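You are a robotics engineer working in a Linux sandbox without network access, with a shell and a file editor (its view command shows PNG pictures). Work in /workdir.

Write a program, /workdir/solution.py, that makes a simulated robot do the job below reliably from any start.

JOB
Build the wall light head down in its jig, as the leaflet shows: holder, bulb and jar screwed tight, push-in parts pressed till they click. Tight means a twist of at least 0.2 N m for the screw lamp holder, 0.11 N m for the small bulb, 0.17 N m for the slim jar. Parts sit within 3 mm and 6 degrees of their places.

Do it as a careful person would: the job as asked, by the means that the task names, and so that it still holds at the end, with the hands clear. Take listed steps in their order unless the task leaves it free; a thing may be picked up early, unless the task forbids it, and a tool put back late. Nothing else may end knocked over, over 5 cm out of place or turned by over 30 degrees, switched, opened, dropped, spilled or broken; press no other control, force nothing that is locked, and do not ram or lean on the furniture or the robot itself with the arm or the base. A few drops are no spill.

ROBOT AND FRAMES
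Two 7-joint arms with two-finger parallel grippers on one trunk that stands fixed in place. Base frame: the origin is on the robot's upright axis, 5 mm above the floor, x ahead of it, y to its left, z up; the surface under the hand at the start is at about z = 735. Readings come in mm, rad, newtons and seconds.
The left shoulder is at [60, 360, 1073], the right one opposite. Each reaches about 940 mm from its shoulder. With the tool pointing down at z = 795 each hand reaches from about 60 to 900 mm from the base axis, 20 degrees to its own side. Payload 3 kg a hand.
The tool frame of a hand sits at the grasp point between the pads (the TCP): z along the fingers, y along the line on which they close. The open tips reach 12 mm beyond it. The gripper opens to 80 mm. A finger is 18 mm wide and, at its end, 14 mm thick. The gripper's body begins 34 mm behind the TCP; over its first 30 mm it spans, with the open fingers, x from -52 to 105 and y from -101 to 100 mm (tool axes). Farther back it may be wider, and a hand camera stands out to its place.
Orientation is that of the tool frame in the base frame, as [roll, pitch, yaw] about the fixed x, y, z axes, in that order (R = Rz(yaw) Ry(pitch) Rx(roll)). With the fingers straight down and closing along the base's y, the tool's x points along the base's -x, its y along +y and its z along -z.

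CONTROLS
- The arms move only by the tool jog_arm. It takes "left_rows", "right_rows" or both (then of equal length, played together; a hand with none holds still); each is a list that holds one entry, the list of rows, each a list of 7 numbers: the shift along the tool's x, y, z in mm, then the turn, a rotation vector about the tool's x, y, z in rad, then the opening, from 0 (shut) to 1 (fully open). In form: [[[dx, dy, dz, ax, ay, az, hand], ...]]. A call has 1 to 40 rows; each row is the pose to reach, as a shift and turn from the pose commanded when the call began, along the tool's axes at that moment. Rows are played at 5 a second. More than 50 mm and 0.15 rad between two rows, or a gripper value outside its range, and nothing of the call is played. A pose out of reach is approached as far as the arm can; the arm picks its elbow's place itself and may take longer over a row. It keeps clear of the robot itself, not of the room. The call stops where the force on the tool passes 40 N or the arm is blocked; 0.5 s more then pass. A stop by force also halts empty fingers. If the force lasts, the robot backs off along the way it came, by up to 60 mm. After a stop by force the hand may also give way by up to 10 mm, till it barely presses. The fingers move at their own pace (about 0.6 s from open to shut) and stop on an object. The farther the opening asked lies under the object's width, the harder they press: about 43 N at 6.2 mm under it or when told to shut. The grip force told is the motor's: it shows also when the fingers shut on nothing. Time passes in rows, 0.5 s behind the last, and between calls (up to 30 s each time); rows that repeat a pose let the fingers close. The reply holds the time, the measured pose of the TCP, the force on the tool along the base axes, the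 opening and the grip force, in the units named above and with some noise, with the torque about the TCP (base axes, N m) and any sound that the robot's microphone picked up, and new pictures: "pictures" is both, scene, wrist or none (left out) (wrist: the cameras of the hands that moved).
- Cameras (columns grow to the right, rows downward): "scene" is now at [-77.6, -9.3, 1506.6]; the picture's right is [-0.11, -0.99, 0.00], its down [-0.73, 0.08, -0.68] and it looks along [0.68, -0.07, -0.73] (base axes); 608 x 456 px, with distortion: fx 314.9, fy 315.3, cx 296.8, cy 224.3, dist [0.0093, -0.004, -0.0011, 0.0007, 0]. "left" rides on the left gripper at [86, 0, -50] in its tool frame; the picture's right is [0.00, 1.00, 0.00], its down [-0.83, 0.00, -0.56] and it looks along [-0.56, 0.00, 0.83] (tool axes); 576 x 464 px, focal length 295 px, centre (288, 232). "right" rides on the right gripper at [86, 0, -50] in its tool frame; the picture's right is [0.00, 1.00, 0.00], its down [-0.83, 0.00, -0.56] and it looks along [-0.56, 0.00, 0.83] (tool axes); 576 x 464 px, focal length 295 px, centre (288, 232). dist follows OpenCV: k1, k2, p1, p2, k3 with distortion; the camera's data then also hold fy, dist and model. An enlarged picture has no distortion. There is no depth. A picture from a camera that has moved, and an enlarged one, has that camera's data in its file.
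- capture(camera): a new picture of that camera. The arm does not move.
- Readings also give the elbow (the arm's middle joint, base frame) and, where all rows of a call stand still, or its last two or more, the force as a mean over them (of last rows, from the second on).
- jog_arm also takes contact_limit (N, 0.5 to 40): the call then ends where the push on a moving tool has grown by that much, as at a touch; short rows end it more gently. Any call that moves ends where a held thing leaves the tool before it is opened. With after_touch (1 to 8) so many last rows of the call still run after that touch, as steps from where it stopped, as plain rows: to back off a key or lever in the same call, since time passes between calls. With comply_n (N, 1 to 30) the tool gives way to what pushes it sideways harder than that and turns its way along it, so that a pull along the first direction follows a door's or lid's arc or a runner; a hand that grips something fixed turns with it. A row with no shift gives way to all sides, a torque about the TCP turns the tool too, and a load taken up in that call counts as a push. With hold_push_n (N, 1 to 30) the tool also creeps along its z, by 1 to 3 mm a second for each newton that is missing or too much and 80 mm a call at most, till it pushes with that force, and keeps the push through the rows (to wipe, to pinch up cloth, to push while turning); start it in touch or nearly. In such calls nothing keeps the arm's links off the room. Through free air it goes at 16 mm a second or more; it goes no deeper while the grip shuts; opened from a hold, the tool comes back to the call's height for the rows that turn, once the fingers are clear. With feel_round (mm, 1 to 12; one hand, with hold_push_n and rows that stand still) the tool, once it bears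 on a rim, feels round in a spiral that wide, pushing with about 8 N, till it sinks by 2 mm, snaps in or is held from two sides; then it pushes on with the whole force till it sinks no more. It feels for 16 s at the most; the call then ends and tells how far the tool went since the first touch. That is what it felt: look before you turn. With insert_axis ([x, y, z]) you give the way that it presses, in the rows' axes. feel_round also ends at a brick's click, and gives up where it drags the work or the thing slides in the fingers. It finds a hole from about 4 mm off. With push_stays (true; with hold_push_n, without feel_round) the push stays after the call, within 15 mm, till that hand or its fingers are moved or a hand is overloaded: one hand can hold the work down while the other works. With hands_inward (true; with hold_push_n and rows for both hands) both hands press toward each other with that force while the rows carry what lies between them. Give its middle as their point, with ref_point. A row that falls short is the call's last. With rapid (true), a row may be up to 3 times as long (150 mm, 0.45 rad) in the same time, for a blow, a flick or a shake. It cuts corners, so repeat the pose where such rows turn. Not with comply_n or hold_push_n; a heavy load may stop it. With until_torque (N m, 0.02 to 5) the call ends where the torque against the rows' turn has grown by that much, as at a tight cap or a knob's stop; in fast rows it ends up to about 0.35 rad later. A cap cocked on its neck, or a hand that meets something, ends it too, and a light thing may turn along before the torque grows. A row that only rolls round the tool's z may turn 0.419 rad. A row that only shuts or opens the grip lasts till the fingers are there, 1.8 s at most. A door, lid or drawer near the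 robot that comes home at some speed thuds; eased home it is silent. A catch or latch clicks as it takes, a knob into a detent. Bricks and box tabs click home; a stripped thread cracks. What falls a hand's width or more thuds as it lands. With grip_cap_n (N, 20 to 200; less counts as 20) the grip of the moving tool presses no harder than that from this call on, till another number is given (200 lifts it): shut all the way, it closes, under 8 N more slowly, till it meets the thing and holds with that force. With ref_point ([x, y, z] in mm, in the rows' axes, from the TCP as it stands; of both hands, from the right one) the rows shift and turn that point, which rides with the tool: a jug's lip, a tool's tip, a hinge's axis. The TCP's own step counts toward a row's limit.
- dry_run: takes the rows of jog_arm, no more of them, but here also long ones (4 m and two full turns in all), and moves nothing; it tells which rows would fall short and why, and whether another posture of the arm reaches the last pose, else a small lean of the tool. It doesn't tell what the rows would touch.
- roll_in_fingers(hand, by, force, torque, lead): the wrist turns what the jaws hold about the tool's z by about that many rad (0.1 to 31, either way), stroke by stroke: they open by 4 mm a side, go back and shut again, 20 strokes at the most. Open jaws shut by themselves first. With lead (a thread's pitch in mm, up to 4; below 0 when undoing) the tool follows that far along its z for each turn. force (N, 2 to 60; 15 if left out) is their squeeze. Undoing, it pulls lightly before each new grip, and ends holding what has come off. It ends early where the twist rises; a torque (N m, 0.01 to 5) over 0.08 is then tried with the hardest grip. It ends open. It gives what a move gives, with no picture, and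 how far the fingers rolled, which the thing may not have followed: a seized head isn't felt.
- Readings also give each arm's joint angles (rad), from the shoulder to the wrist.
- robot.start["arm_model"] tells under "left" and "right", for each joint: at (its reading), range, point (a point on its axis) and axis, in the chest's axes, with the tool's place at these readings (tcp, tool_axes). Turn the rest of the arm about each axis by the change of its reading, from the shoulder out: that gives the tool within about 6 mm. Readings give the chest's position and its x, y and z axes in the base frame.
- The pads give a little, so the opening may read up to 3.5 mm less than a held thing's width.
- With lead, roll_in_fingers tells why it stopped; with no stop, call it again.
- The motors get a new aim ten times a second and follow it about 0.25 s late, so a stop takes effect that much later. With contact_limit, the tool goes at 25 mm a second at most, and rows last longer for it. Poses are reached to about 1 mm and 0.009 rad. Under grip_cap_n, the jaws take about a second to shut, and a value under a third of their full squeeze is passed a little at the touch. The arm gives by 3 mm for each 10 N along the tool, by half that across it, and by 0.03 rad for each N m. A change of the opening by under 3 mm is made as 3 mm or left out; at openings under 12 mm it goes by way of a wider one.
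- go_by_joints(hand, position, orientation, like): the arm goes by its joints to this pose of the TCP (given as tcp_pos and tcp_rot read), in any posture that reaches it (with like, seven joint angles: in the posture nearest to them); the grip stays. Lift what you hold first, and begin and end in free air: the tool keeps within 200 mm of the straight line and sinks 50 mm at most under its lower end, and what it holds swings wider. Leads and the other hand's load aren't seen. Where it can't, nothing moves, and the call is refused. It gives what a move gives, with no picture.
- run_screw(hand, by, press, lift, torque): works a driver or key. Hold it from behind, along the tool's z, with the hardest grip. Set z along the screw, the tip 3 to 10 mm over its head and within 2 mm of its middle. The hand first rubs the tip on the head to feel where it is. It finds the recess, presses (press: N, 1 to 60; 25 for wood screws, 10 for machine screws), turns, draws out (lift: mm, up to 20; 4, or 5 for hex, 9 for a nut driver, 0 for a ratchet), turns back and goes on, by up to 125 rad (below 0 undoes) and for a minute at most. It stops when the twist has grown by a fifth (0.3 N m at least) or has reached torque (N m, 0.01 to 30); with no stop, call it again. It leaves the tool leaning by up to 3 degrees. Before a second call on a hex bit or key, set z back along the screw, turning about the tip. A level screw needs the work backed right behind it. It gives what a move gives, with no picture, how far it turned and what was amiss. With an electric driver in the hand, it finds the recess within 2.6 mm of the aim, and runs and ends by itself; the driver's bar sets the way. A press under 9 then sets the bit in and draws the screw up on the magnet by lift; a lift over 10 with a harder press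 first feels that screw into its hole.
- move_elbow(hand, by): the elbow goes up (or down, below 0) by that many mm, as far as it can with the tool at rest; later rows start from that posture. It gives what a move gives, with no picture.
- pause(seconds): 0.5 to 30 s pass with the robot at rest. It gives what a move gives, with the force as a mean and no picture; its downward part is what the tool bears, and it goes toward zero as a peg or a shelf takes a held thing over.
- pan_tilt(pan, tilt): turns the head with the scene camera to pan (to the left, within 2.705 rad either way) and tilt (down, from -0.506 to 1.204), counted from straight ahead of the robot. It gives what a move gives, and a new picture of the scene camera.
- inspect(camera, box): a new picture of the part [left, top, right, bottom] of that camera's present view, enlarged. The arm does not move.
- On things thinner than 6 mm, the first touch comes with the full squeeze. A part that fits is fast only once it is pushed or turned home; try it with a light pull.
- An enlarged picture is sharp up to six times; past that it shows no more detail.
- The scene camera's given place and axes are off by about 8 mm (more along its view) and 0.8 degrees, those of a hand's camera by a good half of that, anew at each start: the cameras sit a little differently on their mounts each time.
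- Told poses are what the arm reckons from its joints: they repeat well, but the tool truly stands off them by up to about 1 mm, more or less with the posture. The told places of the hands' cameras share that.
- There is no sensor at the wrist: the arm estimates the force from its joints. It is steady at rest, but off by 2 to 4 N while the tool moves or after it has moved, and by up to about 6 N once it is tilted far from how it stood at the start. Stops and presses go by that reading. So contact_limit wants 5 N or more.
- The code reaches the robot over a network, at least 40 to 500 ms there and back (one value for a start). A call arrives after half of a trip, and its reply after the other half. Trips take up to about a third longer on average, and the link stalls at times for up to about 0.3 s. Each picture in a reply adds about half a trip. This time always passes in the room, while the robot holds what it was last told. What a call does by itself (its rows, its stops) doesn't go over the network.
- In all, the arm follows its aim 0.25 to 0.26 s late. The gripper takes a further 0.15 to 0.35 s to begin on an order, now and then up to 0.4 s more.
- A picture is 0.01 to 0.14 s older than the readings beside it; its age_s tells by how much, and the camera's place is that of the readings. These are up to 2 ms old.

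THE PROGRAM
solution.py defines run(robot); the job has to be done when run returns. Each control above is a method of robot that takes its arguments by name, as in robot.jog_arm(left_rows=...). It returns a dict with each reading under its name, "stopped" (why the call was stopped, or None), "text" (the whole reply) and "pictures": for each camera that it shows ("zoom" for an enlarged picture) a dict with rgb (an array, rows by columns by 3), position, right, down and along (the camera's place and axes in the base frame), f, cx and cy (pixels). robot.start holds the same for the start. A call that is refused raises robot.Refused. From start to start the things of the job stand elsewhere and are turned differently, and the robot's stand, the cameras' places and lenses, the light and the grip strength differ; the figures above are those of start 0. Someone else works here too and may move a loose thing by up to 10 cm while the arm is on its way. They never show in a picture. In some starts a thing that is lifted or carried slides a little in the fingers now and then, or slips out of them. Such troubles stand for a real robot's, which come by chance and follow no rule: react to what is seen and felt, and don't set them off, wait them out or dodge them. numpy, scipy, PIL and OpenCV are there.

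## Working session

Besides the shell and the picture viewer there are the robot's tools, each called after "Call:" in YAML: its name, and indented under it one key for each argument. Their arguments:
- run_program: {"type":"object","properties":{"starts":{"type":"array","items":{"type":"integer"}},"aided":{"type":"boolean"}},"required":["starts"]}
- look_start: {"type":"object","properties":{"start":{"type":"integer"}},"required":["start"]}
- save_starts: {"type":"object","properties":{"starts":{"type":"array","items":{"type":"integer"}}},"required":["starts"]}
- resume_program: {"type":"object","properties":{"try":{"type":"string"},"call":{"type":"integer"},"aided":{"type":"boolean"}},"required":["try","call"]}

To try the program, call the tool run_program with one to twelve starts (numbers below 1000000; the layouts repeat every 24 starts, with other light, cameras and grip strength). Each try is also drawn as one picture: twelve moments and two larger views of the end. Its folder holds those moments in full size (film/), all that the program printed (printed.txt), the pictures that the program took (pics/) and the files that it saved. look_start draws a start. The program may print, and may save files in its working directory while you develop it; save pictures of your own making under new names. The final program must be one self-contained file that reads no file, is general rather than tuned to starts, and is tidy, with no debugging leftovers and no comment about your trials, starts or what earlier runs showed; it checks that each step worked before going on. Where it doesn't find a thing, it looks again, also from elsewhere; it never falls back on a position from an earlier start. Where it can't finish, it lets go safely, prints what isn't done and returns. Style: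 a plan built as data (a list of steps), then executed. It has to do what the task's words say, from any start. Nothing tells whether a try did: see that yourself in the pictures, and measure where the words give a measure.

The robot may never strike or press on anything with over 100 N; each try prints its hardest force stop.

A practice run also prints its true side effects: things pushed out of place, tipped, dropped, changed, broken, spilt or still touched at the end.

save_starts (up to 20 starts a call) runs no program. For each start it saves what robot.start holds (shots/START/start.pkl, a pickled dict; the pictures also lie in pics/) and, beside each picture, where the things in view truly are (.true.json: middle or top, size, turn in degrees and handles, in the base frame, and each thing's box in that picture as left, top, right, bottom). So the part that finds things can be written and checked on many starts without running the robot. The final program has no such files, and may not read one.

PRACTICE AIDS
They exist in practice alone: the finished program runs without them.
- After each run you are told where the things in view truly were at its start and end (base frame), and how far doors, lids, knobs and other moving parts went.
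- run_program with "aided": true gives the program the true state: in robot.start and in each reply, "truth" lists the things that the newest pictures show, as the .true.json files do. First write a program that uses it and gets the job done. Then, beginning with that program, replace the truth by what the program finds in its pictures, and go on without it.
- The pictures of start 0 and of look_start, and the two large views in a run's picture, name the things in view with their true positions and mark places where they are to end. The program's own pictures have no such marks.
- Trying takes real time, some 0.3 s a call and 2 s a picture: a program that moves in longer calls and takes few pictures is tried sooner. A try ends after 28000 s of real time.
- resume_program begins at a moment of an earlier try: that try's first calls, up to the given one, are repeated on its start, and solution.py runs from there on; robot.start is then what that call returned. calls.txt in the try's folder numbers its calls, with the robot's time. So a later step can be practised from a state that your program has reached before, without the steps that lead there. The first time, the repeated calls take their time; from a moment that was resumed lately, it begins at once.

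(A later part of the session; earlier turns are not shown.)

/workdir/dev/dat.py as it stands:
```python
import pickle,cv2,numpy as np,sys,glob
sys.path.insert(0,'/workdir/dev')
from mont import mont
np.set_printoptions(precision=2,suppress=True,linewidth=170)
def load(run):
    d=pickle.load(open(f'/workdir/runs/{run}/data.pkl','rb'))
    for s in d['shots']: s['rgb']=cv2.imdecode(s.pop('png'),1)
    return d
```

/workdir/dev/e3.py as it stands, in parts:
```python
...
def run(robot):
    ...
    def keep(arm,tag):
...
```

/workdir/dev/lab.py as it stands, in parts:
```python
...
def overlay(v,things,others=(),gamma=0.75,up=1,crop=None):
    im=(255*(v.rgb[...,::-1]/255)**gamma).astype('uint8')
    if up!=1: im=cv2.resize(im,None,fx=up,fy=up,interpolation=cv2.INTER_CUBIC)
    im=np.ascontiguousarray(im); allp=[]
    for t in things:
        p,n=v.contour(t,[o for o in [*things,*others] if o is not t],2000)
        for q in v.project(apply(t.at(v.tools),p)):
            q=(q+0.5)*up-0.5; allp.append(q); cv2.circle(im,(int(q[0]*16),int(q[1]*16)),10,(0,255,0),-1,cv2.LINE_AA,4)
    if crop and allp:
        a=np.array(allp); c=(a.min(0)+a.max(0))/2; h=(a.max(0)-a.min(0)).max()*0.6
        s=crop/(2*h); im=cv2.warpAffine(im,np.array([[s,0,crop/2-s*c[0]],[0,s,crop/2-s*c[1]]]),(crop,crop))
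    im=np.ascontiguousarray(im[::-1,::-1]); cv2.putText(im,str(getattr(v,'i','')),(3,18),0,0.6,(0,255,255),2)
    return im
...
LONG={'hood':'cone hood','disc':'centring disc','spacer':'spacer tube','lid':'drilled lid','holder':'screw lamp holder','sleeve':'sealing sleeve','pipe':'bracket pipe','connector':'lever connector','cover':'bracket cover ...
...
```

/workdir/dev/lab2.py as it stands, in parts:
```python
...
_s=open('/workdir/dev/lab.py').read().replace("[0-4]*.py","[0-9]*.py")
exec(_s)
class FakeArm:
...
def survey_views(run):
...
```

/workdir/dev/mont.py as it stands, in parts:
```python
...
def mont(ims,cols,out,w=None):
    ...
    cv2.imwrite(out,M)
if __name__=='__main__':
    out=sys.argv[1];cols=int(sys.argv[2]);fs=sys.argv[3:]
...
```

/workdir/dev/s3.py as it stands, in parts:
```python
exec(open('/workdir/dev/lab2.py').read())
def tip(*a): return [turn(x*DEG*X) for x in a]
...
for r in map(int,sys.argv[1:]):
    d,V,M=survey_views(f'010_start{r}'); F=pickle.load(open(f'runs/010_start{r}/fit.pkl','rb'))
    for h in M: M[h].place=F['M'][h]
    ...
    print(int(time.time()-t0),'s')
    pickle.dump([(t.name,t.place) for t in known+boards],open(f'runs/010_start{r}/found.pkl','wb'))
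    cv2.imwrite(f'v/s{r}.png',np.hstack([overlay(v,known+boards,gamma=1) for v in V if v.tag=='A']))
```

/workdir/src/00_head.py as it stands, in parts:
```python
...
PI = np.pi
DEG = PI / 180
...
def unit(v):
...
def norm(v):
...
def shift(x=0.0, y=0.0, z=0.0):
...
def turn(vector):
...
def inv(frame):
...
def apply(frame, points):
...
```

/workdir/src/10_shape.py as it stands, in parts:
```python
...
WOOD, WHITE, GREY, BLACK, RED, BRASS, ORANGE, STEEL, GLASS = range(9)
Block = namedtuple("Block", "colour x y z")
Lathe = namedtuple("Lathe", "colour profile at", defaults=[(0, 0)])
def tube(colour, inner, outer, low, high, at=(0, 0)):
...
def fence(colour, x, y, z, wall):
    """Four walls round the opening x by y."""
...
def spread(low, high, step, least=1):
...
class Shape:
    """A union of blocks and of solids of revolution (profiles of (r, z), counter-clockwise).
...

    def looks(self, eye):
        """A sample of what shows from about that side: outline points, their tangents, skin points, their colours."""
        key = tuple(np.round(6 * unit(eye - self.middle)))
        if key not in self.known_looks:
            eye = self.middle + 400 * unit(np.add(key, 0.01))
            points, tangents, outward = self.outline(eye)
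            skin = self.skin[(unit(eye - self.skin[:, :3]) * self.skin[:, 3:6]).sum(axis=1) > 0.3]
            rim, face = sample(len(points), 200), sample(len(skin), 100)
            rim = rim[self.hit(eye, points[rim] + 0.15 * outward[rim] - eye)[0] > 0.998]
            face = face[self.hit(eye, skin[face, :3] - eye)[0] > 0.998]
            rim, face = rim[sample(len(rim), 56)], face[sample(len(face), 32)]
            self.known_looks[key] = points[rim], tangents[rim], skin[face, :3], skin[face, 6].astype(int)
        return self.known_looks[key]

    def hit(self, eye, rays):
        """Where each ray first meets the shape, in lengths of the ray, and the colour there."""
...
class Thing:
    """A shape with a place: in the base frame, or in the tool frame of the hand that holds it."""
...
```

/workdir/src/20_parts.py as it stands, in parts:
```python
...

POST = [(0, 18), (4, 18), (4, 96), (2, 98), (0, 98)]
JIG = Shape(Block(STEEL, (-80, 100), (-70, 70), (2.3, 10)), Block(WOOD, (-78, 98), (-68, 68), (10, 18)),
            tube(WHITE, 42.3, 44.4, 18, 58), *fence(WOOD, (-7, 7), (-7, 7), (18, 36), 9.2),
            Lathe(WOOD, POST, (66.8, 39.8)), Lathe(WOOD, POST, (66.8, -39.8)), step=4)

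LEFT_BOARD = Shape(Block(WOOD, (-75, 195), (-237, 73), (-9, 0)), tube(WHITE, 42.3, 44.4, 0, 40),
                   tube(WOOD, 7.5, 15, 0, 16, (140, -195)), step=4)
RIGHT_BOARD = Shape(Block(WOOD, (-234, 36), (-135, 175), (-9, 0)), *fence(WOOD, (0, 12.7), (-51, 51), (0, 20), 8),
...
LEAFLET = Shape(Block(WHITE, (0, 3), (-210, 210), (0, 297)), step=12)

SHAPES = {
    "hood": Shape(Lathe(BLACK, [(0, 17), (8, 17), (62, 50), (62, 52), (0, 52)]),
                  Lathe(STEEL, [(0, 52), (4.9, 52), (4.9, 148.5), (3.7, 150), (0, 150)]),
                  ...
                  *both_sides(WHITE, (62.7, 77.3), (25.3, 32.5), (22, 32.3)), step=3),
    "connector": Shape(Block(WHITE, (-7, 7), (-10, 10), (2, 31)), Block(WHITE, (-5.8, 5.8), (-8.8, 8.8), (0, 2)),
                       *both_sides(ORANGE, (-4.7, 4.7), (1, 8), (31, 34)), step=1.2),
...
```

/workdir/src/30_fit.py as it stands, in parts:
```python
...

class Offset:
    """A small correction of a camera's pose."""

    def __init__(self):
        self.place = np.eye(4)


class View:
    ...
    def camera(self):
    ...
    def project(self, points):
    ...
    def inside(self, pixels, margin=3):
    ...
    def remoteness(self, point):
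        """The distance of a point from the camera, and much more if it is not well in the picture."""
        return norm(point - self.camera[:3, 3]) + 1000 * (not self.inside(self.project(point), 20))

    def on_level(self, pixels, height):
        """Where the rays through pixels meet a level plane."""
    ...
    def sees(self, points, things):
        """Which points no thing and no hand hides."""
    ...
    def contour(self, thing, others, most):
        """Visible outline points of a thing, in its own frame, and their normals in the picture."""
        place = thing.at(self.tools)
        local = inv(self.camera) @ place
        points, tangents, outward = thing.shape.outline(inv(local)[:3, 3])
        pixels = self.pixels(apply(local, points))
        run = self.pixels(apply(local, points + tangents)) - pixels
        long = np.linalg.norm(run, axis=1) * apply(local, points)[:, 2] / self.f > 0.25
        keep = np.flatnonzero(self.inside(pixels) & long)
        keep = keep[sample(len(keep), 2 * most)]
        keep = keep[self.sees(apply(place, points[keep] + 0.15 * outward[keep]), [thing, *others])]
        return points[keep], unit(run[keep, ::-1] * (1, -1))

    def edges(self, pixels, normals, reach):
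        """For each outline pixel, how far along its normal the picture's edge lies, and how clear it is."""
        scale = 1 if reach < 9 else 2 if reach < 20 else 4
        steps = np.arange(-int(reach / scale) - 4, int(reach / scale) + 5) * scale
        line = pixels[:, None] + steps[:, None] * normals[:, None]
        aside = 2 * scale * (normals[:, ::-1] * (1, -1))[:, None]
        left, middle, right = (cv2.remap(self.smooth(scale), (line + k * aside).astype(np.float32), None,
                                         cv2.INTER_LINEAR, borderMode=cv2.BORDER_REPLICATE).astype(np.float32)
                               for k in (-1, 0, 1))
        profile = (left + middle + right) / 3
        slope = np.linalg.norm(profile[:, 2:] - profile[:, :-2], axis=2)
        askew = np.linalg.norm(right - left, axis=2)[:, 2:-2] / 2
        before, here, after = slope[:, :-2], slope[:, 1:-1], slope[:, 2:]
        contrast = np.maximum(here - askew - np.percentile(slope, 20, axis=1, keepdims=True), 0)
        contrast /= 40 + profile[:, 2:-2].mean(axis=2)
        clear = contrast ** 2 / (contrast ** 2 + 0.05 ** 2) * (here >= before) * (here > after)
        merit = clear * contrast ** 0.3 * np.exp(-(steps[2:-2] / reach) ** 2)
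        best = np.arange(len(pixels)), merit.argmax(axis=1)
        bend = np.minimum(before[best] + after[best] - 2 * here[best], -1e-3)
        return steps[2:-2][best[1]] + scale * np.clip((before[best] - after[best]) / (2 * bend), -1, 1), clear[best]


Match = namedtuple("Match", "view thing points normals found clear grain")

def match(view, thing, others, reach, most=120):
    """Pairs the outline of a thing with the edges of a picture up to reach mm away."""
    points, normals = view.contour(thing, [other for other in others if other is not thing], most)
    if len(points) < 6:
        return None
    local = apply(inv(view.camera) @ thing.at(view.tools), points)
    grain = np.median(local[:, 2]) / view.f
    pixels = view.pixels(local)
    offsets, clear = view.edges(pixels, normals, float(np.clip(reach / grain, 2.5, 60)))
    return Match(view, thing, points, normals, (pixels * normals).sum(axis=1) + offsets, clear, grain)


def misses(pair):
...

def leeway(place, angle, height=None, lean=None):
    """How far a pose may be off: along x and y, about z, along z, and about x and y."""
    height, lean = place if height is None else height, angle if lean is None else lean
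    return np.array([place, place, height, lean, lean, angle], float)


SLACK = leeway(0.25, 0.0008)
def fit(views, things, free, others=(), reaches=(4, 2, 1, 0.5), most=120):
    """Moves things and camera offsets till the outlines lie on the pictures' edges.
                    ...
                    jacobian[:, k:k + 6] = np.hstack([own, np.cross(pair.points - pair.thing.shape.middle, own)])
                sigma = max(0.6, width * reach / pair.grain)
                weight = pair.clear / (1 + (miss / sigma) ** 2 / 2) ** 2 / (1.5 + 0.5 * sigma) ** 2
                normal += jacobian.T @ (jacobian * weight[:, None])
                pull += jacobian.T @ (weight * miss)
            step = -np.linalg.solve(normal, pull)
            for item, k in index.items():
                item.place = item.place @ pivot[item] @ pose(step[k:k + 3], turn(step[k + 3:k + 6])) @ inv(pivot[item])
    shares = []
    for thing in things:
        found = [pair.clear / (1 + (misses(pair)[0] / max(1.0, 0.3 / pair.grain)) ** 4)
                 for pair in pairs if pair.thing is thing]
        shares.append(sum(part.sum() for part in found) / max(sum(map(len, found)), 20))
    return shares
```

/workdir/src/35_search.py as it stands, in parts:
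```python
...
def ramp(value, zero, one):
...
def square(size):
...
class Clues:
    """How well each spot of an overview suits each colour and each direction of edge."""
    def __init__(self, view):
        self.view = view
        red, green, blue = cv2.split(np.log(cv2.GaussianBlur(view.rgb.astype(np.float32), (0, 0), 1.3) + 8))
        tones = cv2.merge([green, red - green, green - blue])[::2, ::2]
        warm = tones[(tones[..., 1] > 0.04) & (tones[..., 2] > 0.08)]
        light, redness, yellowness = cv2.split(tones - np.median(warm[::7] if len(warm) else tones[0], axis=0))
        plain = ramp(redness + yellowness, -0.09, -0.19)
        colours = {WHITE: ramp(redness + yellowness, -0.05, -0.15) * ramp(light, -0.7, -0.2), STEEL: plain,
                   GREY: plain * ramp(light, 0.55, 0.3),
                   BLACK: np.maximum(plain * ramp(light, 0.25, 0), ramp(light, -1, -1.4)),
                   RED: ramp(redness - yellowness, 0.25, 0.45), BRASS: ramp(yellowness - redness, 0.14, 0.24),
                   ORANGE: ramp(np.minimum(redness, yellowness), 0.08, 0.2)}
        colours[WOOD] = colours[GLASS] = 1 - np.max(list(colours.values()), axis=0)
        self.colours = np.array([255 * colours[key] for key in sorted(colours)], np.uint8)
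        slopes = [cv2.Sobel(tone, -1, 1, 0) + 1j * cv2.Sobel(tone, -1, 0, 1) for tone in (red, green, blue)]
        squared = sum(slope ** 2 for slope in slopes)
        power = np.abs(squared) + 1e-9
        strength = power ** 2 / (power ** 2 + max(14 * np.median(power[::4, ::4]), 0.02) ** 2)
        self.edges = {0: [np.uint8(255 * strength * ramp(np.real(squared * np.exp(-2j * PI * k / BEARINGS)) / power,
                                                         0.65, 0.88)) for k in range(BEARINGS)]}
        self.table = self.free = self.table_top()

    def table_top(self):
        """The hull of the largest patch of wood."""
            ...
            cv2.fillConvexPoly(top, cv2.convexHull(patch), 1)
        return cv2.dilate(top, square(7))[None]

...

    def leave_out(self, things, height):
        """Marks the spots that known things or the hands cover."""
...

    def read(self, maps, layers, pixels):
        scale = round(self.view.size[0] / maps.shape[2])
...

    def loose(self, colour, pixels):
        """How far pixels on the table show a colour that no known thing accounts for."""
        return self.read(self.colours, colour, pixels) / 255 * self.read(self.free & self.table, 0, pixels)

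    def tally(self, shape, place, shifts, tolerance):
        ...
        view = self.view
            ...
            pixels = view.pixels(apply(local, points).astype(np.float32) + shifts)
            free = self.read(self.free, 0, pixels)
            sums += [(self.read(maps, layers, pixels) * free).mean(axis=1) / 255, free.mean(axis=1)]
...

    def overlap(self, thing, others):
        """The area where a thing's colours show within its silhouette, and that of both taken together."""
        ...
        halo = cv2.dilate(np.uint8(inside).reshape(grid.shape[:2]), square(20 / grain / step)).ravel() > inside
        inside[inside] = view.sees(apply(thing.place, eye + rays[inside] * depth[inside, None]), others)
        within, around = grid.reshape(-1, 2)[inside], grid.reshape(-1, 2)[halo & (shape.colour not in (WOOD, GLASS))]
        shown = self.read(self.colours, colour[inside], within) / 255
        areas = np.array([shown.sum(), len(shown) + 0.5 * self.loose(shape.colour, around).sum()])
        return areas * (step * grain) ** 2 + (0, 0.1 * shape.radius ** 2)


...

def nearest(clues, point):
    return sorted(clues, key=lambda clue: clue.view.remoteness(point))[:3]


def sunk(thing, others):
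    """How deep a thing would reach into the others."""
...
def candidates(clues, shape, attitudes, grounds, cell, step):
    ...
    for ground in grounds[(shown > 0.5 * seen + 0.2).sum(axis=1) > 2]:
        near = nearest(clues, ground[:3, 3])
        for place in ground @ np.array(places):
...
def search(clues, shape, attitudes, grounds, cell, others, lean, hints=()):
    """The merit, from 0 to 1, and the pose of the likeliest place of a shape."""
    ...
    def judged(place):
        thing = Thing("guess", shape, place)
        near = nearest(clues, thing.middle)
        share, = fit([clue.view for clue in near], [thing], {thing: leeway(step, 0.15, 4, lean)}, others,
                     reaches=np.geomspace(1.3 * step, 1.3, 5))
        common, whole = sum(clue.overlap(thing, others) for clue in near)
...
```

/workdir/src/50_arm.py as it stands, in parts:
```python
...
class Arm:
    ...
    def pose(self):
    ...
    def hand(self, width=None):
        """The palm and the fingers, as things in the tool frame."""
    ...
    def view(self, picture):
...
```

View /workdir/v/a.png

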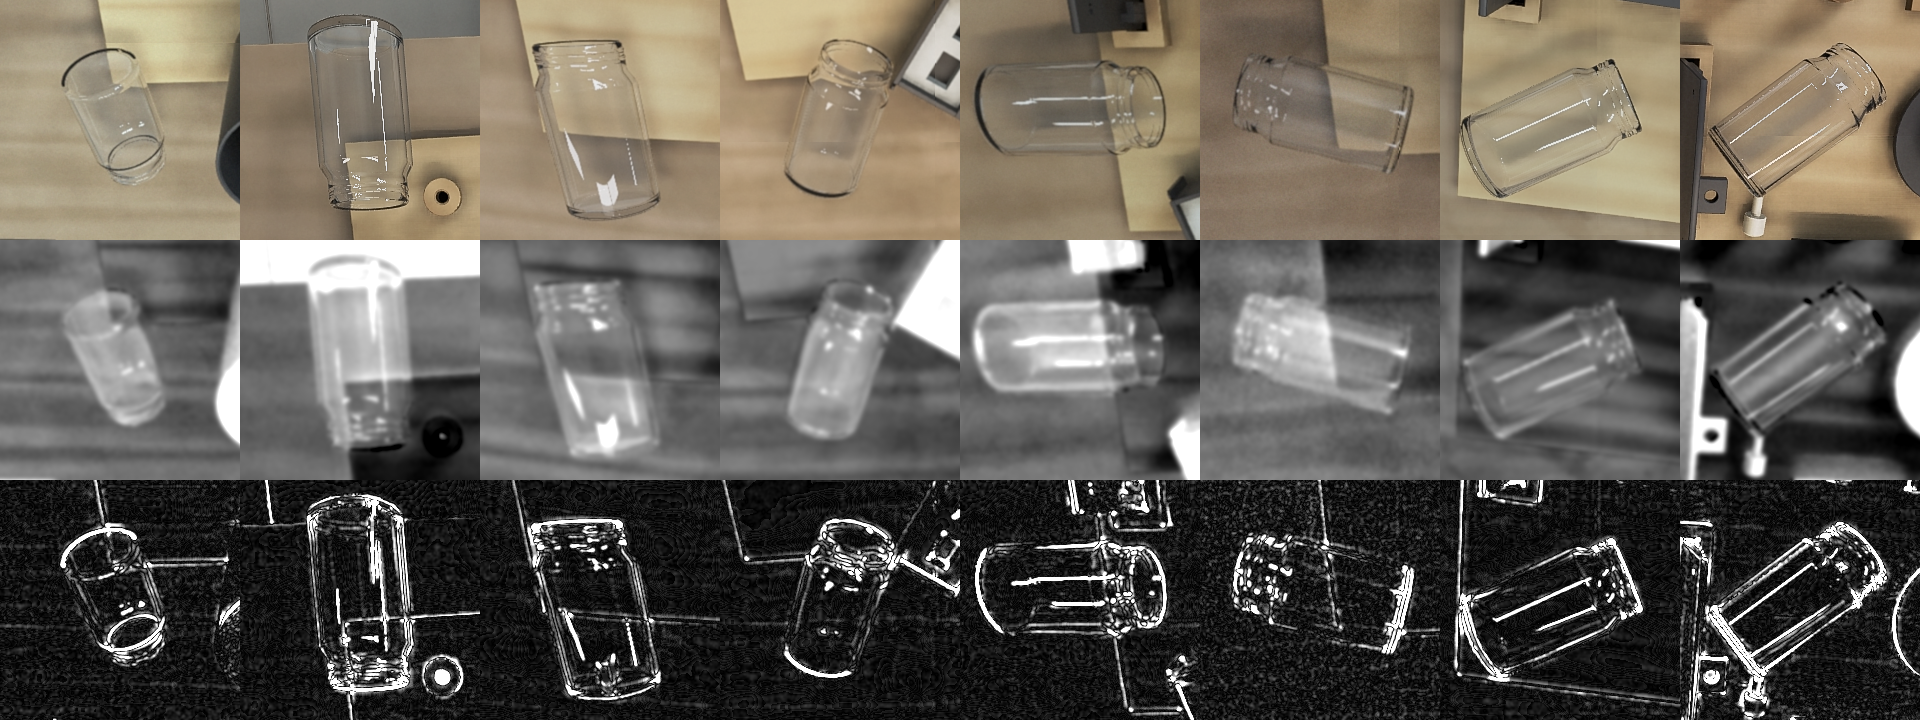

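```bash
cd /workdir && python3 - <<'E'
s=open('/workdir/src/30_fit.py').read()
s=s.replace('''    def edges(self, pixels, normals, reach):''','''    def edges(self, pixels, normals, reach, glass):''')
s=s.replace('''        scale = 1 if reach < 9 else 2 if reach < 20 else 4
''','''        scale = 4 if reach >= 20 else 2 if reach >= 9 or glass else 1
        channels = np.column_stack([np.eye(3), PALENESS * (4 if glass else 1.5)]).astype(np.float32)
''')
s=s.replace("borderMode=cv2.BORDER_REPLICATE).astype(np.float32)","borderMode=cv2.BORDER_REPLICATE) @ channels")
s=s.replace("contrast /= 40 + profile[:, 2:-2].mean(axis=2)","contrast /= 40 + profile[:, 2:-2, :3].mean(axis=2)")
s=s.replace("float(np.clip(reach / grain, 2.5, 60)))","float(np.clip(reach / grain, 2.5, 60)), thing.shape.colour == GLASS)")
s=s.replace('''class Offset:''','''PALENESS = np.array([-0.72, 0, 1])  # of red, green and blue; nil for wood, in light and in shade


class Offset:''')
open('/workdir/src/30_fit.py','w').write(s)
s=open('/workdir/src/35_search.py').read()
s=s.replace('''        plain = ramp(redness + yellowness, -0.09, -0.19)
        colours = {WHITE: ramp(redness + yellowness, -0.05, -0.15) *''','''        self.warmth = redness + yellowness
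        plain = ramp(self.warmth, -0.09, -0.19)
        colours = {WHITE: ramp(self.warmth, -0.05, -0.15) *''')
s=s.replace('''        slopes = [cv2.Sobel(tone, -1, 1, 0) + 1j * cv2.Sobel(tone, -1, 0, 1) for tone in (red, green, blue)]''','''        slopes = [cv2.Sobel(tone, -1, 1, 0) + 1j * cv2.Sobel(tone, -1, 0, 1)
                  for tone in (1.6 * green, 5 * cv2.GaussianBlur(red - blue, (0, 0), 1.5))]''')
a=s.index("    def leave_out("); b=s.index("    def read(")
s=s[:a]+'''    def uncovered(self, things, height):
        """Where a level plane shows between the things and the hands, in a picture shrunk by 8."""
        grid = np.stack(np.meshgrid(*(np.arange(0, side, 8) for side in self.view.size)), axis=-1)
        return np.uint8(self.view.sees(self.view.on_level(grid.reshape(-1, 2), height), things)).reshape(grid.shape[:2])

    def leave_out(self, things, height):
        self.free = cv2.erode(self.uncovered(things, height), square(3), borderValue=0)[None]

    def mark_glass(self, boards, height):
        """Glass shows as a patch less warm than the table or the board behind it."""
        bare = self.uncovered(boards, height)
        shown = (self.free & self.table)[0] > 0
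        board, table = (np.median([0, *self.warmth[::4, ::4][shown & (bare == kind)]]) for kind in (0, 1))
        usual = cv2.resize(np.where(bare, table, board), self.warmth.shape[::-1])
        self.colours[GLASS] = 255 * ramp(cv2.blur(self.warmth, (3, 3)) - usual, -0.015, -0.05)

'''+s[b:]
s=s.replace("(shape.colour not in (WOOD, GLASS))","(shape.colour != WOOD)")
open('/workdir/src/35_search.py','w').write(s)
s=open('/workdir/src/20_parts.py').read()
a=s.index("POST = "); b=s.index('    "hood":')
s=s[:a]+'''POST = [(0, 18), (4, 18), (4, 96), (2, 98), (0, 98)]
BOARD = 9.0
SHAPES = {
    "jig": Shape(Block(STEEL, (-80, 100), (-70, 70), (2.3, 10)), Block(WOOD, (-78, 98), (-68, 68), (10, 18)),
                 tube(WHITE, 42.3, 44.4, 18, 58), *fence(WOOD, (-7, 7), (-7, 7), (18, 36), 9.2),
                 Lathe(WOOD, POST, (66.8, 39.8)), Lathe(WOOD, POST, (66.8, -39.8)), step=4),
    "leaflet": Shape(Block(WHITE, (0, 3), (-210, 210), (0, 297)), step=12),
    "left board": Shape(Block(WOOD, (-75, 195), (-237, 73), (-BOARD, 0)), tube(WHITE, 42.3, 44.4, 0, 40),
                        tube(WOOD, 7.5, 15, 0, 16, (140, -195)), step=4),
    "right board": Shape(Block(WOOD, (-234, 36), (-135, 175), (-BOARD, 0)),
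                         *fence(WOOD, (0, 12.7), (-51, 51), (0, 20), 8),
                         *fence(WOOD, (-206.6, -191.4), (-112.4, -91.2), (0, 10), 8),
                         *fence(WOOD, (-151.6, -136.4), (-112.4, -91.2), (0, 10), 8),
                         tube(WOOD, 6.1, 13, 0, 11.3, (-84, -100)), tube(WOOD, 3.5, 11, 0, 16, (-24, -100)), step=4),
'''+s[b:]
s+='''

# How things may lie about, in the order in which they are looked for.
UPRIGHT, FLAT, UPSIDE_DOWN = pose(), turn(PI / 2 * X), turn(PI * X)
ATTITUDES = {
    "jig": [UPRIGHT], "leaflet": [turn(0.51 * Y)], "hood": [UPRIGHT], "pipe": [UPRIGHT], "left board": [UPRIGHT],
    "right board": [UPRIGHT], "plate": [UPRIGHT], "disc": [UPRIGHT], "collar": [UPRIGHT], "cover": [UPRIGHT],
    "lid": [UPRIGHT], "sleeve": [UPRIGHT, FLAT], "bulb": [UPRIGHT, turn(78 * DEG * X)], "holder": [UPRIGHT, FLAT],
    "spacer": [UPRIGHT, FLAT], "connector": [UPRIGHT, FLAT, turn(PI / 2 * Y)],
    "grommet": [UPRIGHT, FLAT], "pin": [UPRIGHT, FLAT, UPSIDE_DOWN], "jar": [UPRIGHT, FLAT],
}
'''
open('/workdir/src/20_parts.py','w').write(s)
E
cat > src/60_bench.py <<'E'


# ---------------------------------------------------------------- what is where

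FIXTURES = ("jig", "leaflet", "left board", "right board")
PAIRS = ("disc", "connector")


class Bench:
    """The table and the things on it, as far as the cameras have shown them."""

    def __init__(self, rig):
        self.rig, self.things, self.clues = rig, [], []
        self.height = 735.0

    def named(self, *names):
        return [thing for thing in self.things if thing.name in names]

    @property
    def jig(self):
        return self.things[0]

    @property
    def boards(self):
        return self.named("left board", "right board")

    def grounds(self, shape, middle, reach, cell):
        """Frames of the surfaces in each cell: the table, a board, or the slope from a board's edge down."""
        frames = []
        for x, y in itertools.product(*(at + spread(-far, far, cell) for at, far in zip(middle, reach))):
            beyond, outward = np.inf, X
            for board in self.boards:
                point, box = apply(inv(board.place), (x, y, self.height))[:2], board.shape.boxes[0, :2]
                over = np.concatenate([box[:, 0] - point, point - box[:, 1]])
                if over.max() < beyond:
                    beyond, outward = over.max(), board.place[:3, :3] @ [-X, -Y, X, Y][over.argmax()]
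            if beyond > -cell / 2:
                frames.append(shift(x, y, self.height))
            if beyond < cell / 2:
                frames.append(shift(x, y, self.height + BOARD))
            if abs(beyond - shape.radius / 3) < (cell + shape.radius) / 2:
                frames.append(shift(x, y, self.height + 6) @ turn(min(0.4, 7 / shape.radius) * np.cross(Z, outward)))
        return np.array(frames)

    def find(self, name, clues, middle, reach, hints=()):
        """The merit of the likeliest such thing within reach (along x and y) of middle, and that thing."""
        shape = SHAPES[name]
        cell = np.clip(1.3 * shape.radius, 40, 150)
        grounds = self.grounds(shape, middle, reach, cell)
        votes = 0
        for clue in clues:
            clue.leave_out([thing for thing in self.things if thing not in self.boards], self.height)
            if shape.colour == GLASS:
                clue.mark_glass(self.boards, self.height)
            pixels = clue.view.project(grounds[:, :3, 3] + cell / 3 * X)
            votes += clue.view.inside(pixels) * (clue.read(clue.table, 0, pixels) - 0.4)
        merit, place = search(clues, shape, ATTITUDES[name], grounds[(votes > 0) | (name in FIXTURES)], cell,
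                              self.things, 0.01 if name in FIXTURES else 0.15, hints)
        return merit, Thing(name, shape, place)

    def calibrate(self, things, reaches):
        """Finds how the cameras truly sit on the hands, from things seen in many postures."""
        views = [clue.view for clue in self.clues]
        free = {thing: leeway(5, 0.05, lean=0.001 if thing.name in FIXTURES else 0.05) for thing in things}
        free.update({view.mount: leeway(8, 0.02) for view in views})
        if max(reaches) < 4:
            free.update({view.slack: SLACK for view in views})
        fit(views, things, free, self.things, reaches)
        self.height = self.jig.place[2, 3]

    def take_stock(self):
        """Finds everything round the jig in the overviews."""
        self.calibrate([self.jig], (16, 12, 9, 7, 5, 4, 3, 2))
        self.calibrate([self.jig], (2, 1.5, 1))
        middle = self.jig.middle
        for name in list(ATTITUDES)[1:]:
            for _ in range(2 if name in PAIRS else 1):
                hints = [board.place for board in self.boards if name == "plate"]
                area = (middle + 300 * X, (150, 220)) if name == "leaflet" else (middle - 30 * X, (300, 540))
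                merit, thing = self.find(name, self.clues, *area, hints)
                thing.merit = merit
                if merit > 0.15:
                    self.things.append(thing)
            if name == "disc":
                self.calibrate(self.named("jig", "hood", "pipe", "plate", "disc"), (3, 2, 1.5, 1))
E
sed -i "s/^exec(_s)/exec(_s); JIG=SHAPES['jig']/" dev/lab2.py
cat > dev/s4.py <<'E'
exec(open('/workdir/dev/lab2.py').read())
def report(b,truth):
    for th in b.things:
        e=min([norm(th.middle-t['centre']) for t in truth if t['name']==LONG.get(th.name)]+[99])
        print(f"{th.name[:4]} {getattr(th,'merit',0):.2f}{' e%.0f'%e if th.name in LONG else ''}{'!!!!' if 4<e and th.name in LONG else ''}",end=' | ')
    if len(b.things)!=21: print('MISSING',21-len(b.things))
if __name__=='__main__':
  for r in map(int,sys.argv[1:]):
    d,V,M=survey_views(f'010_start{r}'); t0=time.time()
    b=Bench(None); b.clues=[Clues(v) for v in V]
    res=[b.find('jig',[c],(620,0),(230,280)) for c in b.clues if c.view.tag=='C']
    print(f'== {r}',[(round(m,2),round(norm(t.middle-d['truth'][0]['centre']))) for m,t in res],end=' ')
    b.things.append(max(res,key=lambda e:e[0])[1]); b.take_stock(); report(b,d['truth']); print(int(time.time()-t0),'s')
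    pickle.dump([(t.name,t.place) for t in b.things],open(f'runs/010_start{r}/found.pkl','wb'))
    pickle.dump(dict(M={h:m.place for h,m in M.items()}),open(f'runs/010_start{r}/fit.pkl','wb'))
E
(python3 dev/s4.py 0 1 2 > /tmp/o1 2>&1 &  python3 dev/s4.py 7 10 11 > /tmp/o2 2>&1; wait); cat /tmp/o1 /tmp/o2 | sed 's/np.float64//g'
```

```text
== 0 [((0.64), 5), ((0.58), 1)] jig 0.00 e1 | leaf 0.65 | hood 0.77 e2 | pipe 0.56 e15!!!! | left 0.38 | righ 0.47 | plat 0.60 e1 | disc 0.56 e2 | disc 0.47 e1 | coll 0.72 e1 | cove 0.71 e1 | lid 0.52 e1 | slee 0.69 e1 | bulb 0.41 e1 | hold 0.72 e1 | spac 0.73 e1 | conn 0.65 e1 | conn 0.59 e1 | grom 0.65 | pin 0.69 | jar 0.48 e1 | 113 s
== 1 [((0.68), 5), ((0.68), 7)] jig 0.00 e1 | leaf 0.68 | hood 0.79 e1 | pipe 0.52 e1 | left 0.53 | righ 0.48 | plat 0.61 e1 | disc 0.76 e1 | disc 0.71 e1 | coll 0.72 e1 | cove 0.69 e1 | lid 0.79 e1 | slee 0.56 e1 | bulb 0.65 e1 | hold 0.78 e1 | spac 0.64 e1 | conn 0.68 e1 | conn 0.64 e1 | grom 0.69 | pin 0.52 | jar 0.57 e1 | 97 s
== 2 [((0.67), 7), ((0.67), 9)] jig 0.00 e1 | leaf 0.71 | hood 0.77 e1 | pipe 0.61 e1 | left 0.49 | righ 0.34 | plat 0.52 e99!!!! | disc 0.73 e1 | disc 0.45 e1 | coll 0.75 e1 | cove 0.67 e1 | lid 0.64 e2 | slee 0.69 e1 | bulb 0.69 e1 | hold 0.74 e1 | spac 0.66 e1 | conn 0.63 e1 | conn 0.53 e4!!!! | grom 0.36 | pin 0.30 | jar 0.42 e99!!!! | 68 s
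== 7 [((0.63), 7), ((0.62), 6)] jig 0.00 e1 | leaf 0.49 | hood 0.73 e1 | pipe 0.52 e2 | left 0.41 | righ 0.38 | plat 0.47 e1 | disc 0.70 e1 | disc 0.66 e0 | coll 0.71 e1 | lid 0.55 e4!!!! | slee 0.75 e1 | bulb 0.23 e99!!!! | hold 0.30 e99!!!! | spac 0.65 e1 | conn 0.65 e2 | conn 0.26 e99!!!! | grom 0.67 | pin 0.55 | jar 0.61 e2 | MISSING 1
97 s
== 10 [((0.72), 5), ((0.65), 14)] jig 0.00 e1 | leaf 0.70 | hood 0.79 e1 | pipe 0.55 e1 | left 0.36 | righ 0.47 | plat 0.51 e99!!!! | disc 0.78 e1 | disc 0.71 e1 | coll 0.70 e1 | cove 0.66 e1 | lid 0.68 e1 | slee 0.72 e1 | bulb 0.67 e2 | hold 0.70 e2 | spac 0.55 e99!!!! | conn 0.58 e1 | conn 0.54 e2 | grom 0.60 | pin 0.24 | jar 0.48 e1 | 92 s
== 11 [((0.56), 3), ((0.55), 10)] jig 0.00 e1 | leaf 0.52 | hood 0.78 e1 | pipe 0.69 e0 | left 0.41 | righ 0.47 | plat 0.69 e1 | disc 0.74 e1 | disc 0.68 e1 | coll 0.75 e1 | cove 0.75 e1 | lid 0.37 e1 | slee 0.76 e2 | bulb 0.71 e1 | hold 0.72 e2 | spac 0.68 e2 | conn 0.49 e0 | conn 0.23 e99!!!! | grom 0.58 | pin 0.57 | jar 0.38 e99!!!! | 102 s
```

```bash
cd /workdir && cat > dev/s5.py <<'E'
exec(open('/workdir/dev/lab2.py').read())
ims=[]
for a in sys.argv[1:]:
    r,names=a.split(':')
    d,V,M=survey_views(f'010_start{r}'); F=pickle.load(open(f'runs/010_start{r}/fit.pkl','rb'))
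    for h in M: M[h].place=F['M'][h]
    T=[Thing(n,SHAPES[n],p) for n,p in pickle.load(open(f'runs/010_start{r}/found.pkl','rb'))]
    for n in names.split(','):
        th=[t for t in T if t.name.startswith(n)][-1]; print(r,n,(th.middle-T[0].middle).round(),th.place[2,2].round(2))
        for v in sorted(V,key=lambda v:v.remoteness(th.middle))[:3]:
            im=overlay(v,[th],T,gamma=1); c=v.size-v.project(th.middle); s=70/(th.shape.radius*v.f/norm(th.middle-v.camera[:3,3]))
            im=cv2.warpAffine(im,np.array([[s,0,105-s*c[0]],[0,s,105-s*c[1]]]),(210,210)); cv2.putText(im,f'{r} {n} {v.hand[0]}{v.tag}',(3,14),0,0.5,(0,255,255),1); ims.append(im)
mont(ims,9,'v/a.png')
E
python3 dev/s5.py 0:pipe 2:plate,jar 7:bulb,holder,conn 10:plate,spacer,pin 11:conn,jar,lid
```

```text
0 pipe [ 193. -321.   13.] 0.99
2 plate [-206.  -89.   -1.] 1.0
2 jar [-256. -269.  -28.] -0.01
7 bulb [-103.  482.  -24.] 0.13
7 holder [149. 111. -41.] -0.07
7 conn [250. 120. -46.] 0.21
10 plate [-205.   90.    0.] 1.0
10 spacer [-211.  164.  -45.] 0.01
10 pin [-209.  -71.  -44.] -0.11
11 conn [266.  95. -39.] -0.12
11 jar [199.  76. -25.] 0.22
11 lid [-86. 413. -34.] 1.0
```

View /workdir/v/a.png

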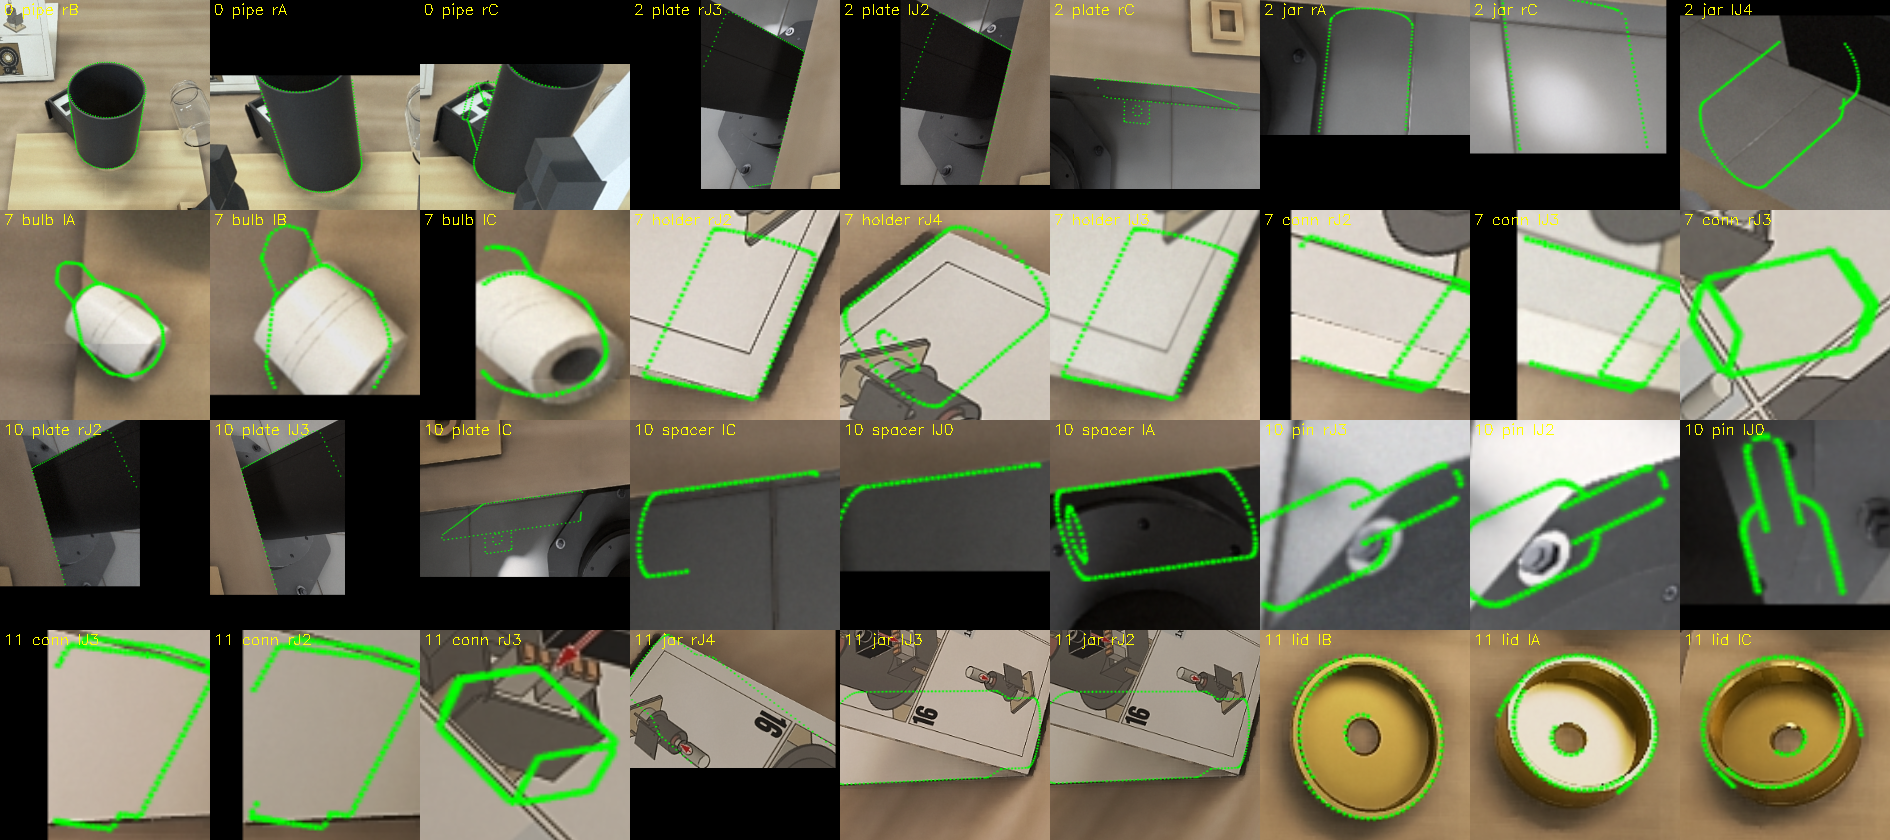

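```bash
cd /workdir && python3 - <<'E'
s=open('/workdir/src/10_shape.py').read()
s=s.replace('''            rim = rim[self.hit(eye, points[rim] + 0.15 * outward[rim] - eye)[0] > 0.998]
''','''            shown, faint = self.showing(eye, points[rim], outward[rim])
            rim = rim[shown & ~faint]
''')
s=s.replace('''    def looks(self, eye):''','''    def showing(self, eye, points, outward):
        """Which outline points the shape itself does not hide, and which have one colour on both sides."""
        depth, colour = self.hit(eye, np.vstack([points + 0.15 * outward, points - 0.3 * outward]) - eye)
        beside, (behind, own) = depth[:len(points)], colour.reshape(2, -1)
        return beside > 0.997, np.isfinite(beside) & (behind == own)

    def looks(self, eye):''')
open('/workdir/src/10_shape.py','w').write(s)
s=open('/workdir/src/30_fit.py').read()
s=s.replace('''        """Visible outline points of a thing, in its own frame, and their normals in the picture."""''','''        """Visible outline points of a thing in its own frame, their normals in the picture, and which are faint."""''')
s=s.replace('''        keep = keep[self.sees(apply(place, points[keep] + 0.15 * outward[keep]), [thing, *others])]
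        return points[keep], unit(run[keep, ::-1] * (1, -1))''','''        shown, faint = thing.shape.showing(inv(local)[:3, 3], points[keep], outward[keep])
        shown[shown] = self.sees(apply(place, points + 0.15 * outward)[keep[shown]], others)
        return points[keep[shown]], unit(run[keep[shown], ::-1] * (1, -1)), faint[shown]''')
s=s.replace('"view thing points normals found clear grain"','"view thing points normals faint found clear grain"')
s=s.replace("    points, normals = view.contour(","    points, normals, faint = view.contour(")
s=s.replace("Match(view, thing, points, normals, (pixels","Match(view, thing, points, normals, faint, (pixels")
a=s.index("    shares = []")
s=s[:a]+'''    return [share_found([pair for pair in pairs if pair.thing is thing]) for thing in things]
'''
s=s.replace('''def leeway(''','''def share_found(pairs):
    hits, lacks = 0.0, 8.0
    for pair in pairs:
        found = pair.clear / (1 + (misses(pair)[0] / max(1.0, 0.3 / pair.grain)) ** 4)
        hits, lacks = hits + found.sum(), lacks + (1 - found) @ np.where(pair.faint, 0.3, 1)
    return hits / (hits + lacks)


def leeway(''')
s=s.replace('''        """The distance of a point from the camera, and much more if it is not well in the picture."""
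        return norm(point - self.camera[:3, 3]) + 1000 * (not self.inside(self.project(point), 20))''','''        """The distance of a point from the camera, and more if it is hidden or not well in the picture."""
        aside = np.abs(2 * self.project(point) / self.size - 1).max()
        return norm(point - self.camera[:3, 3]) + 200 * min(aside, 2) ** 8 + 300 * (not self.sees(point[None], [])[0])''')
open('/workdir/src/30_fit.py','w').write(s)
s=open('/workdir/src/35_search.py').read()
s=s.replace("return cv2.dilate(top, square(7))[None]","return cv2.dilate(top, square(3))[None]")
s=s.replace("square(3), borderValue=0)[None]","square(3), borderValue=0) & self.table")
s=s.replace("shown = (self.free & self.table)[0] > 0","shown = self.free[0] > 0").replace("self.read(self.free & self.table, 0, pixels)","self.read(self.free, 0, pixels)")
s=s.replace('''        inside[inside] = view.sees(''','''        inside &= self.read(self.table, 0, grid).ravel() > 0
        inside[inside] = view.sees(''')
s=s.replace('''def nearest(clues, point):
    return sorted(clues, key=lambda clue: clue.view.remoteness(point))[:3]''','''def nearest(clues, point, count):
    return sorted(clues, key=lambda clue: clue.view.remoteness(point))[:count]''')
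s=s.replace("nearest(clues, ground[:3, 3])","nearest(clues, ground[:3, 3], 3)").replace("nearest(clues, thing.middle)","nearest(clues, thing.middle, 5)")
s=s.replace("fit([clue.view for clue in near], [thing]","fit([clue.view for clue in near[:4]], [thing]").replace("reaches=np.geomspace(1.3 * step, 1.3, 5))","np.geomspace(1.3 * step, 1.3, 5), most=70)")
s=s.replace("(0, 0.1 * shape.radius ** 2)","(0, 0.08 * shape.radius ** 2)")
open('/workdir/src/35_search.py','w').write(s)
s=open('/workdir/src/60_bench.py').read()
s=s.replace('''        grounds = self.grounds(shape, middle, reach, cell)
        votes = 0
''','')
a=s.index("            pixels = clue.view.project(grounds"); b=s.index("        return merit, Thing(")
s=s[:a]+'''        merit, place = search(clues, shape, ATTITUDES[name], self.grounds(shape, middle, reach, cell), cell,
                              self.things, 0.02 if name in FIXTURES else 0.15, hints)
'''+s[b:]
s=s.replace("Thing(name, shape, place)",'Thing(name, LEAFLET_STAND if name == "leaflet" else shape, place)')
open('/workdir/src/60_bench.py','w').write(s)
s=open('/workdir/src/20_parts.py').read()
s=s.replace('''}


# How things''','''}
LEAFLET_STAND = Shape(Block(WHITE, (-8, 150), (-220, 220), (-12, 302)), step=12)

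# How things''')
open('/workdir/src/20_parts.py','w').write(s)
E
sed -i 's/p,n=v.contour/p,n,_=v.contour/' dev/lab.py
(python3 dev/s4.py 0 1 2 > /tmp/o1 2>&1 &  python3 dev/s4.py 7 10 11 > /tmp/o2 2>&1; wait); cat /tmp/o1 /tmp/o2 | sed 's/np.float64//g'
```

```text
== 0 [((0.64), 6), ((0.57), 1)] jig 0.00 e1 | leaf 0.44 | hood 0.64 e2 | pipe 0.63 e1 | left 0.38 | righ 0.50 | plat 0.69 e1 | disc 0.60 e2 | disc 0.47 e1 | coll 0.73 e1 | cove 0.73 e1 | lid 0.62 e1 | slee 0.73 e1 | bulb 0.50 e1 | hold 0.67 e2 | spac 0.72 e1 | conn 0.63 e1 | conn 0.54 e1 | grom 0.63 | pin 0.61 | jar 0.51 e1 | 92 s
== 1 [((0.67), 5), ((0.68), 8)] jig 0.00 e1 | leaf 0.52 | hood 0.73 e1 | pipe 0.55 e1 | left 0.54 | righ 0.49 | plat 0.52 e1 | disc 0.79 e1 | disc 0.53 e1 | coll 0.73 e1 | cove 0.71 e1 | lid 0.82 e1 | slee 0.52 e1 | bulb 0.68 e1 | hold 0.78 e1 | spac 0.72 e1 | conn 0.70 e0 | conn 0.66 e1 | grom 0.71 | pin 0.17 | jar 0.45 e0 | 62 s
== 2 [((0.67), 7), ((0.67), 9)] jig 0.00 e1 | leaf 0.50 | hood 0.60 e1 | pipe 0.60 e1 | left 0.47 | righ 0.43 | plat 0.24 e1 | disc 0.83 e1 | disc 0.63 e1 | coll 0.76 e1 | cove 0.73 e1 | lid 0.74 e1 | slee 0.74 e1 | bulb 0.70 e0 | hold 0.72 e1 | spac 0.65 e1 | conn 0.53 e1 | conn 0.55 e2 | grom 0.65 | pin 0.38 | jar 0.34 e1 | 69 s
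== 7 [((0.62), 7), ((0.56), 6)] jig 0.00 e1 | leaf 0.42 | hood 0.64 e1 | pipe 0.53 e2 | left 0.41 | righ 0.58 | plat 0.53 e1 | disc 0.82 e1 | disc 0.76 e1 | coll 0.74 e1 | cove 0.69 e2 | lid 0.76 e1 | slee 0.67 e1 | bulb 0.44 e2 | hold 0.66 e1 | spac 0.69 e1 | conn 0.64 e2 | conn 0.60 e1 | grom 0.69 | pin 0.52 | jar 0.56 e2 | 81 s
== 10 [((0.72), 5), ((0.64), 14)] jig 0.00 e1 | leaf 0.43 | hood 0.71 e1 | pipe 0.57 e0 | left 0.33 | righ 0.31 | plat 0.48 e1 | disc 0.42 e1 | disc 0.45 e1 | coll 0.72 e1 | cove 0.68 e1 | lid 0.57 e1 | slee 0.74 e1 | bulb 0.52 e2 | hold 0.61 e2 | spac 0.48 e1 | conn 0.51 e1 | conn 0.47 e2 | grom 0.58 | pin 0.40 | jar 0.49 e1 | 95 s
== 11 [((0.54), 3), ((0.55), 13)] jig 0.00 e2 | leaf 0.47 | hood 0.60 e1 | pipe 0.62 e0 | left 0.36 | righ 0.48 | plat 0.66 e1 | disc 0.78 e1 | disc 0.72 e1 | coll 0.77 e1 | cove 0.73 e1 | lid 0.64 e1 | slee 0.76 e1 | bulb 0.66 e1 | hold 0.61 e2 | spac 0.71 e2 | conn 0.51 e0 | conn 0.43 e1 | grom 0.53 | pin 0.56 | MISSING 1
76 s
```

```bash
cd /workdir && cat > dev/s6.py <<'E'
exec(open('/workdir/dev/lab2.py').read())
ims=[]
for a in sys.argv[1:]:
    r,names=a.split(':')
    d,V,M=survey_views(f'010_start{r}'); F=pickle.load(open(f'runs/010_start{r}/fit.pkl','rb'))
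    for h in M: M[h].place=F['M'][h]
    T=[Thing(n,SHAPES[n] if n!='leaflet' else LEAFLET_STAND,p) for n,p in pickle.load(open(f'runs/010_start{r}/found.pkl','rb'))]
    C=[Clues(v) for v in V]
    for n in names.split(','):
        k=[i for i,t in enumerate(T) if t.name.startswith(n)][-1]; th=T[k]; O=T[:k]; near=nearest(C,th.middle,5)
        print(r,n,'sunk',round(sunk(th,O),1),end=' ')
        for c in near:
            v=c.view; c.leave_out([o for o in O if 'board' not in o.name],T[0].place[2,3]); o=c.overlap(th,O)
            print(v.hand[0]+v.tag,f'{fit([v],[th],{},O,(1.3,))[0]:.2f} {o[0]:.0f}/{o[1]:.0f}',end=' | ')
            im=overlay(v,[th],O,gamma=1); m=cv2.resize(c.colours[th.shape.colour]*cv2.resize(c.table[0],(576,464),interpolation=0),(1152,928))[::-1,::-1]
            c=v.size-v.project(th.middle); s=60/(th.shape.radius*v.f/norm(th.middle-v.camera[:3,3]))
            for i in (im,m): ims.append(cv2.warpAffine(np.ascontiguousarray(i),np.array([[s,0,90-s*c[0]],[0,s,90-s*c[1]]]),(180,180)))
        print()
mont(ims,10,'v/a.png')
E
python3 dev/s6.py 1:pin 2:plate,jar 10:disc,spacer
```

```text
1 pin sunk 0 rA 0.16 158/354 | rC 0.39 231/398 | lJ4 0.22 0/19 | lJ3 0.27 159/370 | rJ2 0.26 149/377 | 
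2 plate sunk 0 rA 0.44 3081/4262 | lJ4 0.27 27/1527 | lJ3 0.61 0/800 | rJ2 0.61 0/1371 | rB 0.40 2113/2907 | 
2 jar sunk 0 rB 0.34 4267/7809 | rA 0.45 4085/7261 | lJ3 0.42 0/227 | rJ2 0.39 306/749 | lJ1 0.48 0/227 | 
10 disc sunk 4.5 lJ4 0.66 3675/3896 | rJ4 0.43 2728/2983 | rJ0 0.63 3380/3619 | lJ0 0.62 3354/3586 | rJ1 0.50 2362/2609 | 
10 spacer sunk 4.1 lA 0.46 439/583 | rJ4 0.40 954/1056 | lC 0.82 806/904 | lJ1 0.47 1059/1354 | lJ0 0.77 990/1087 | 
```

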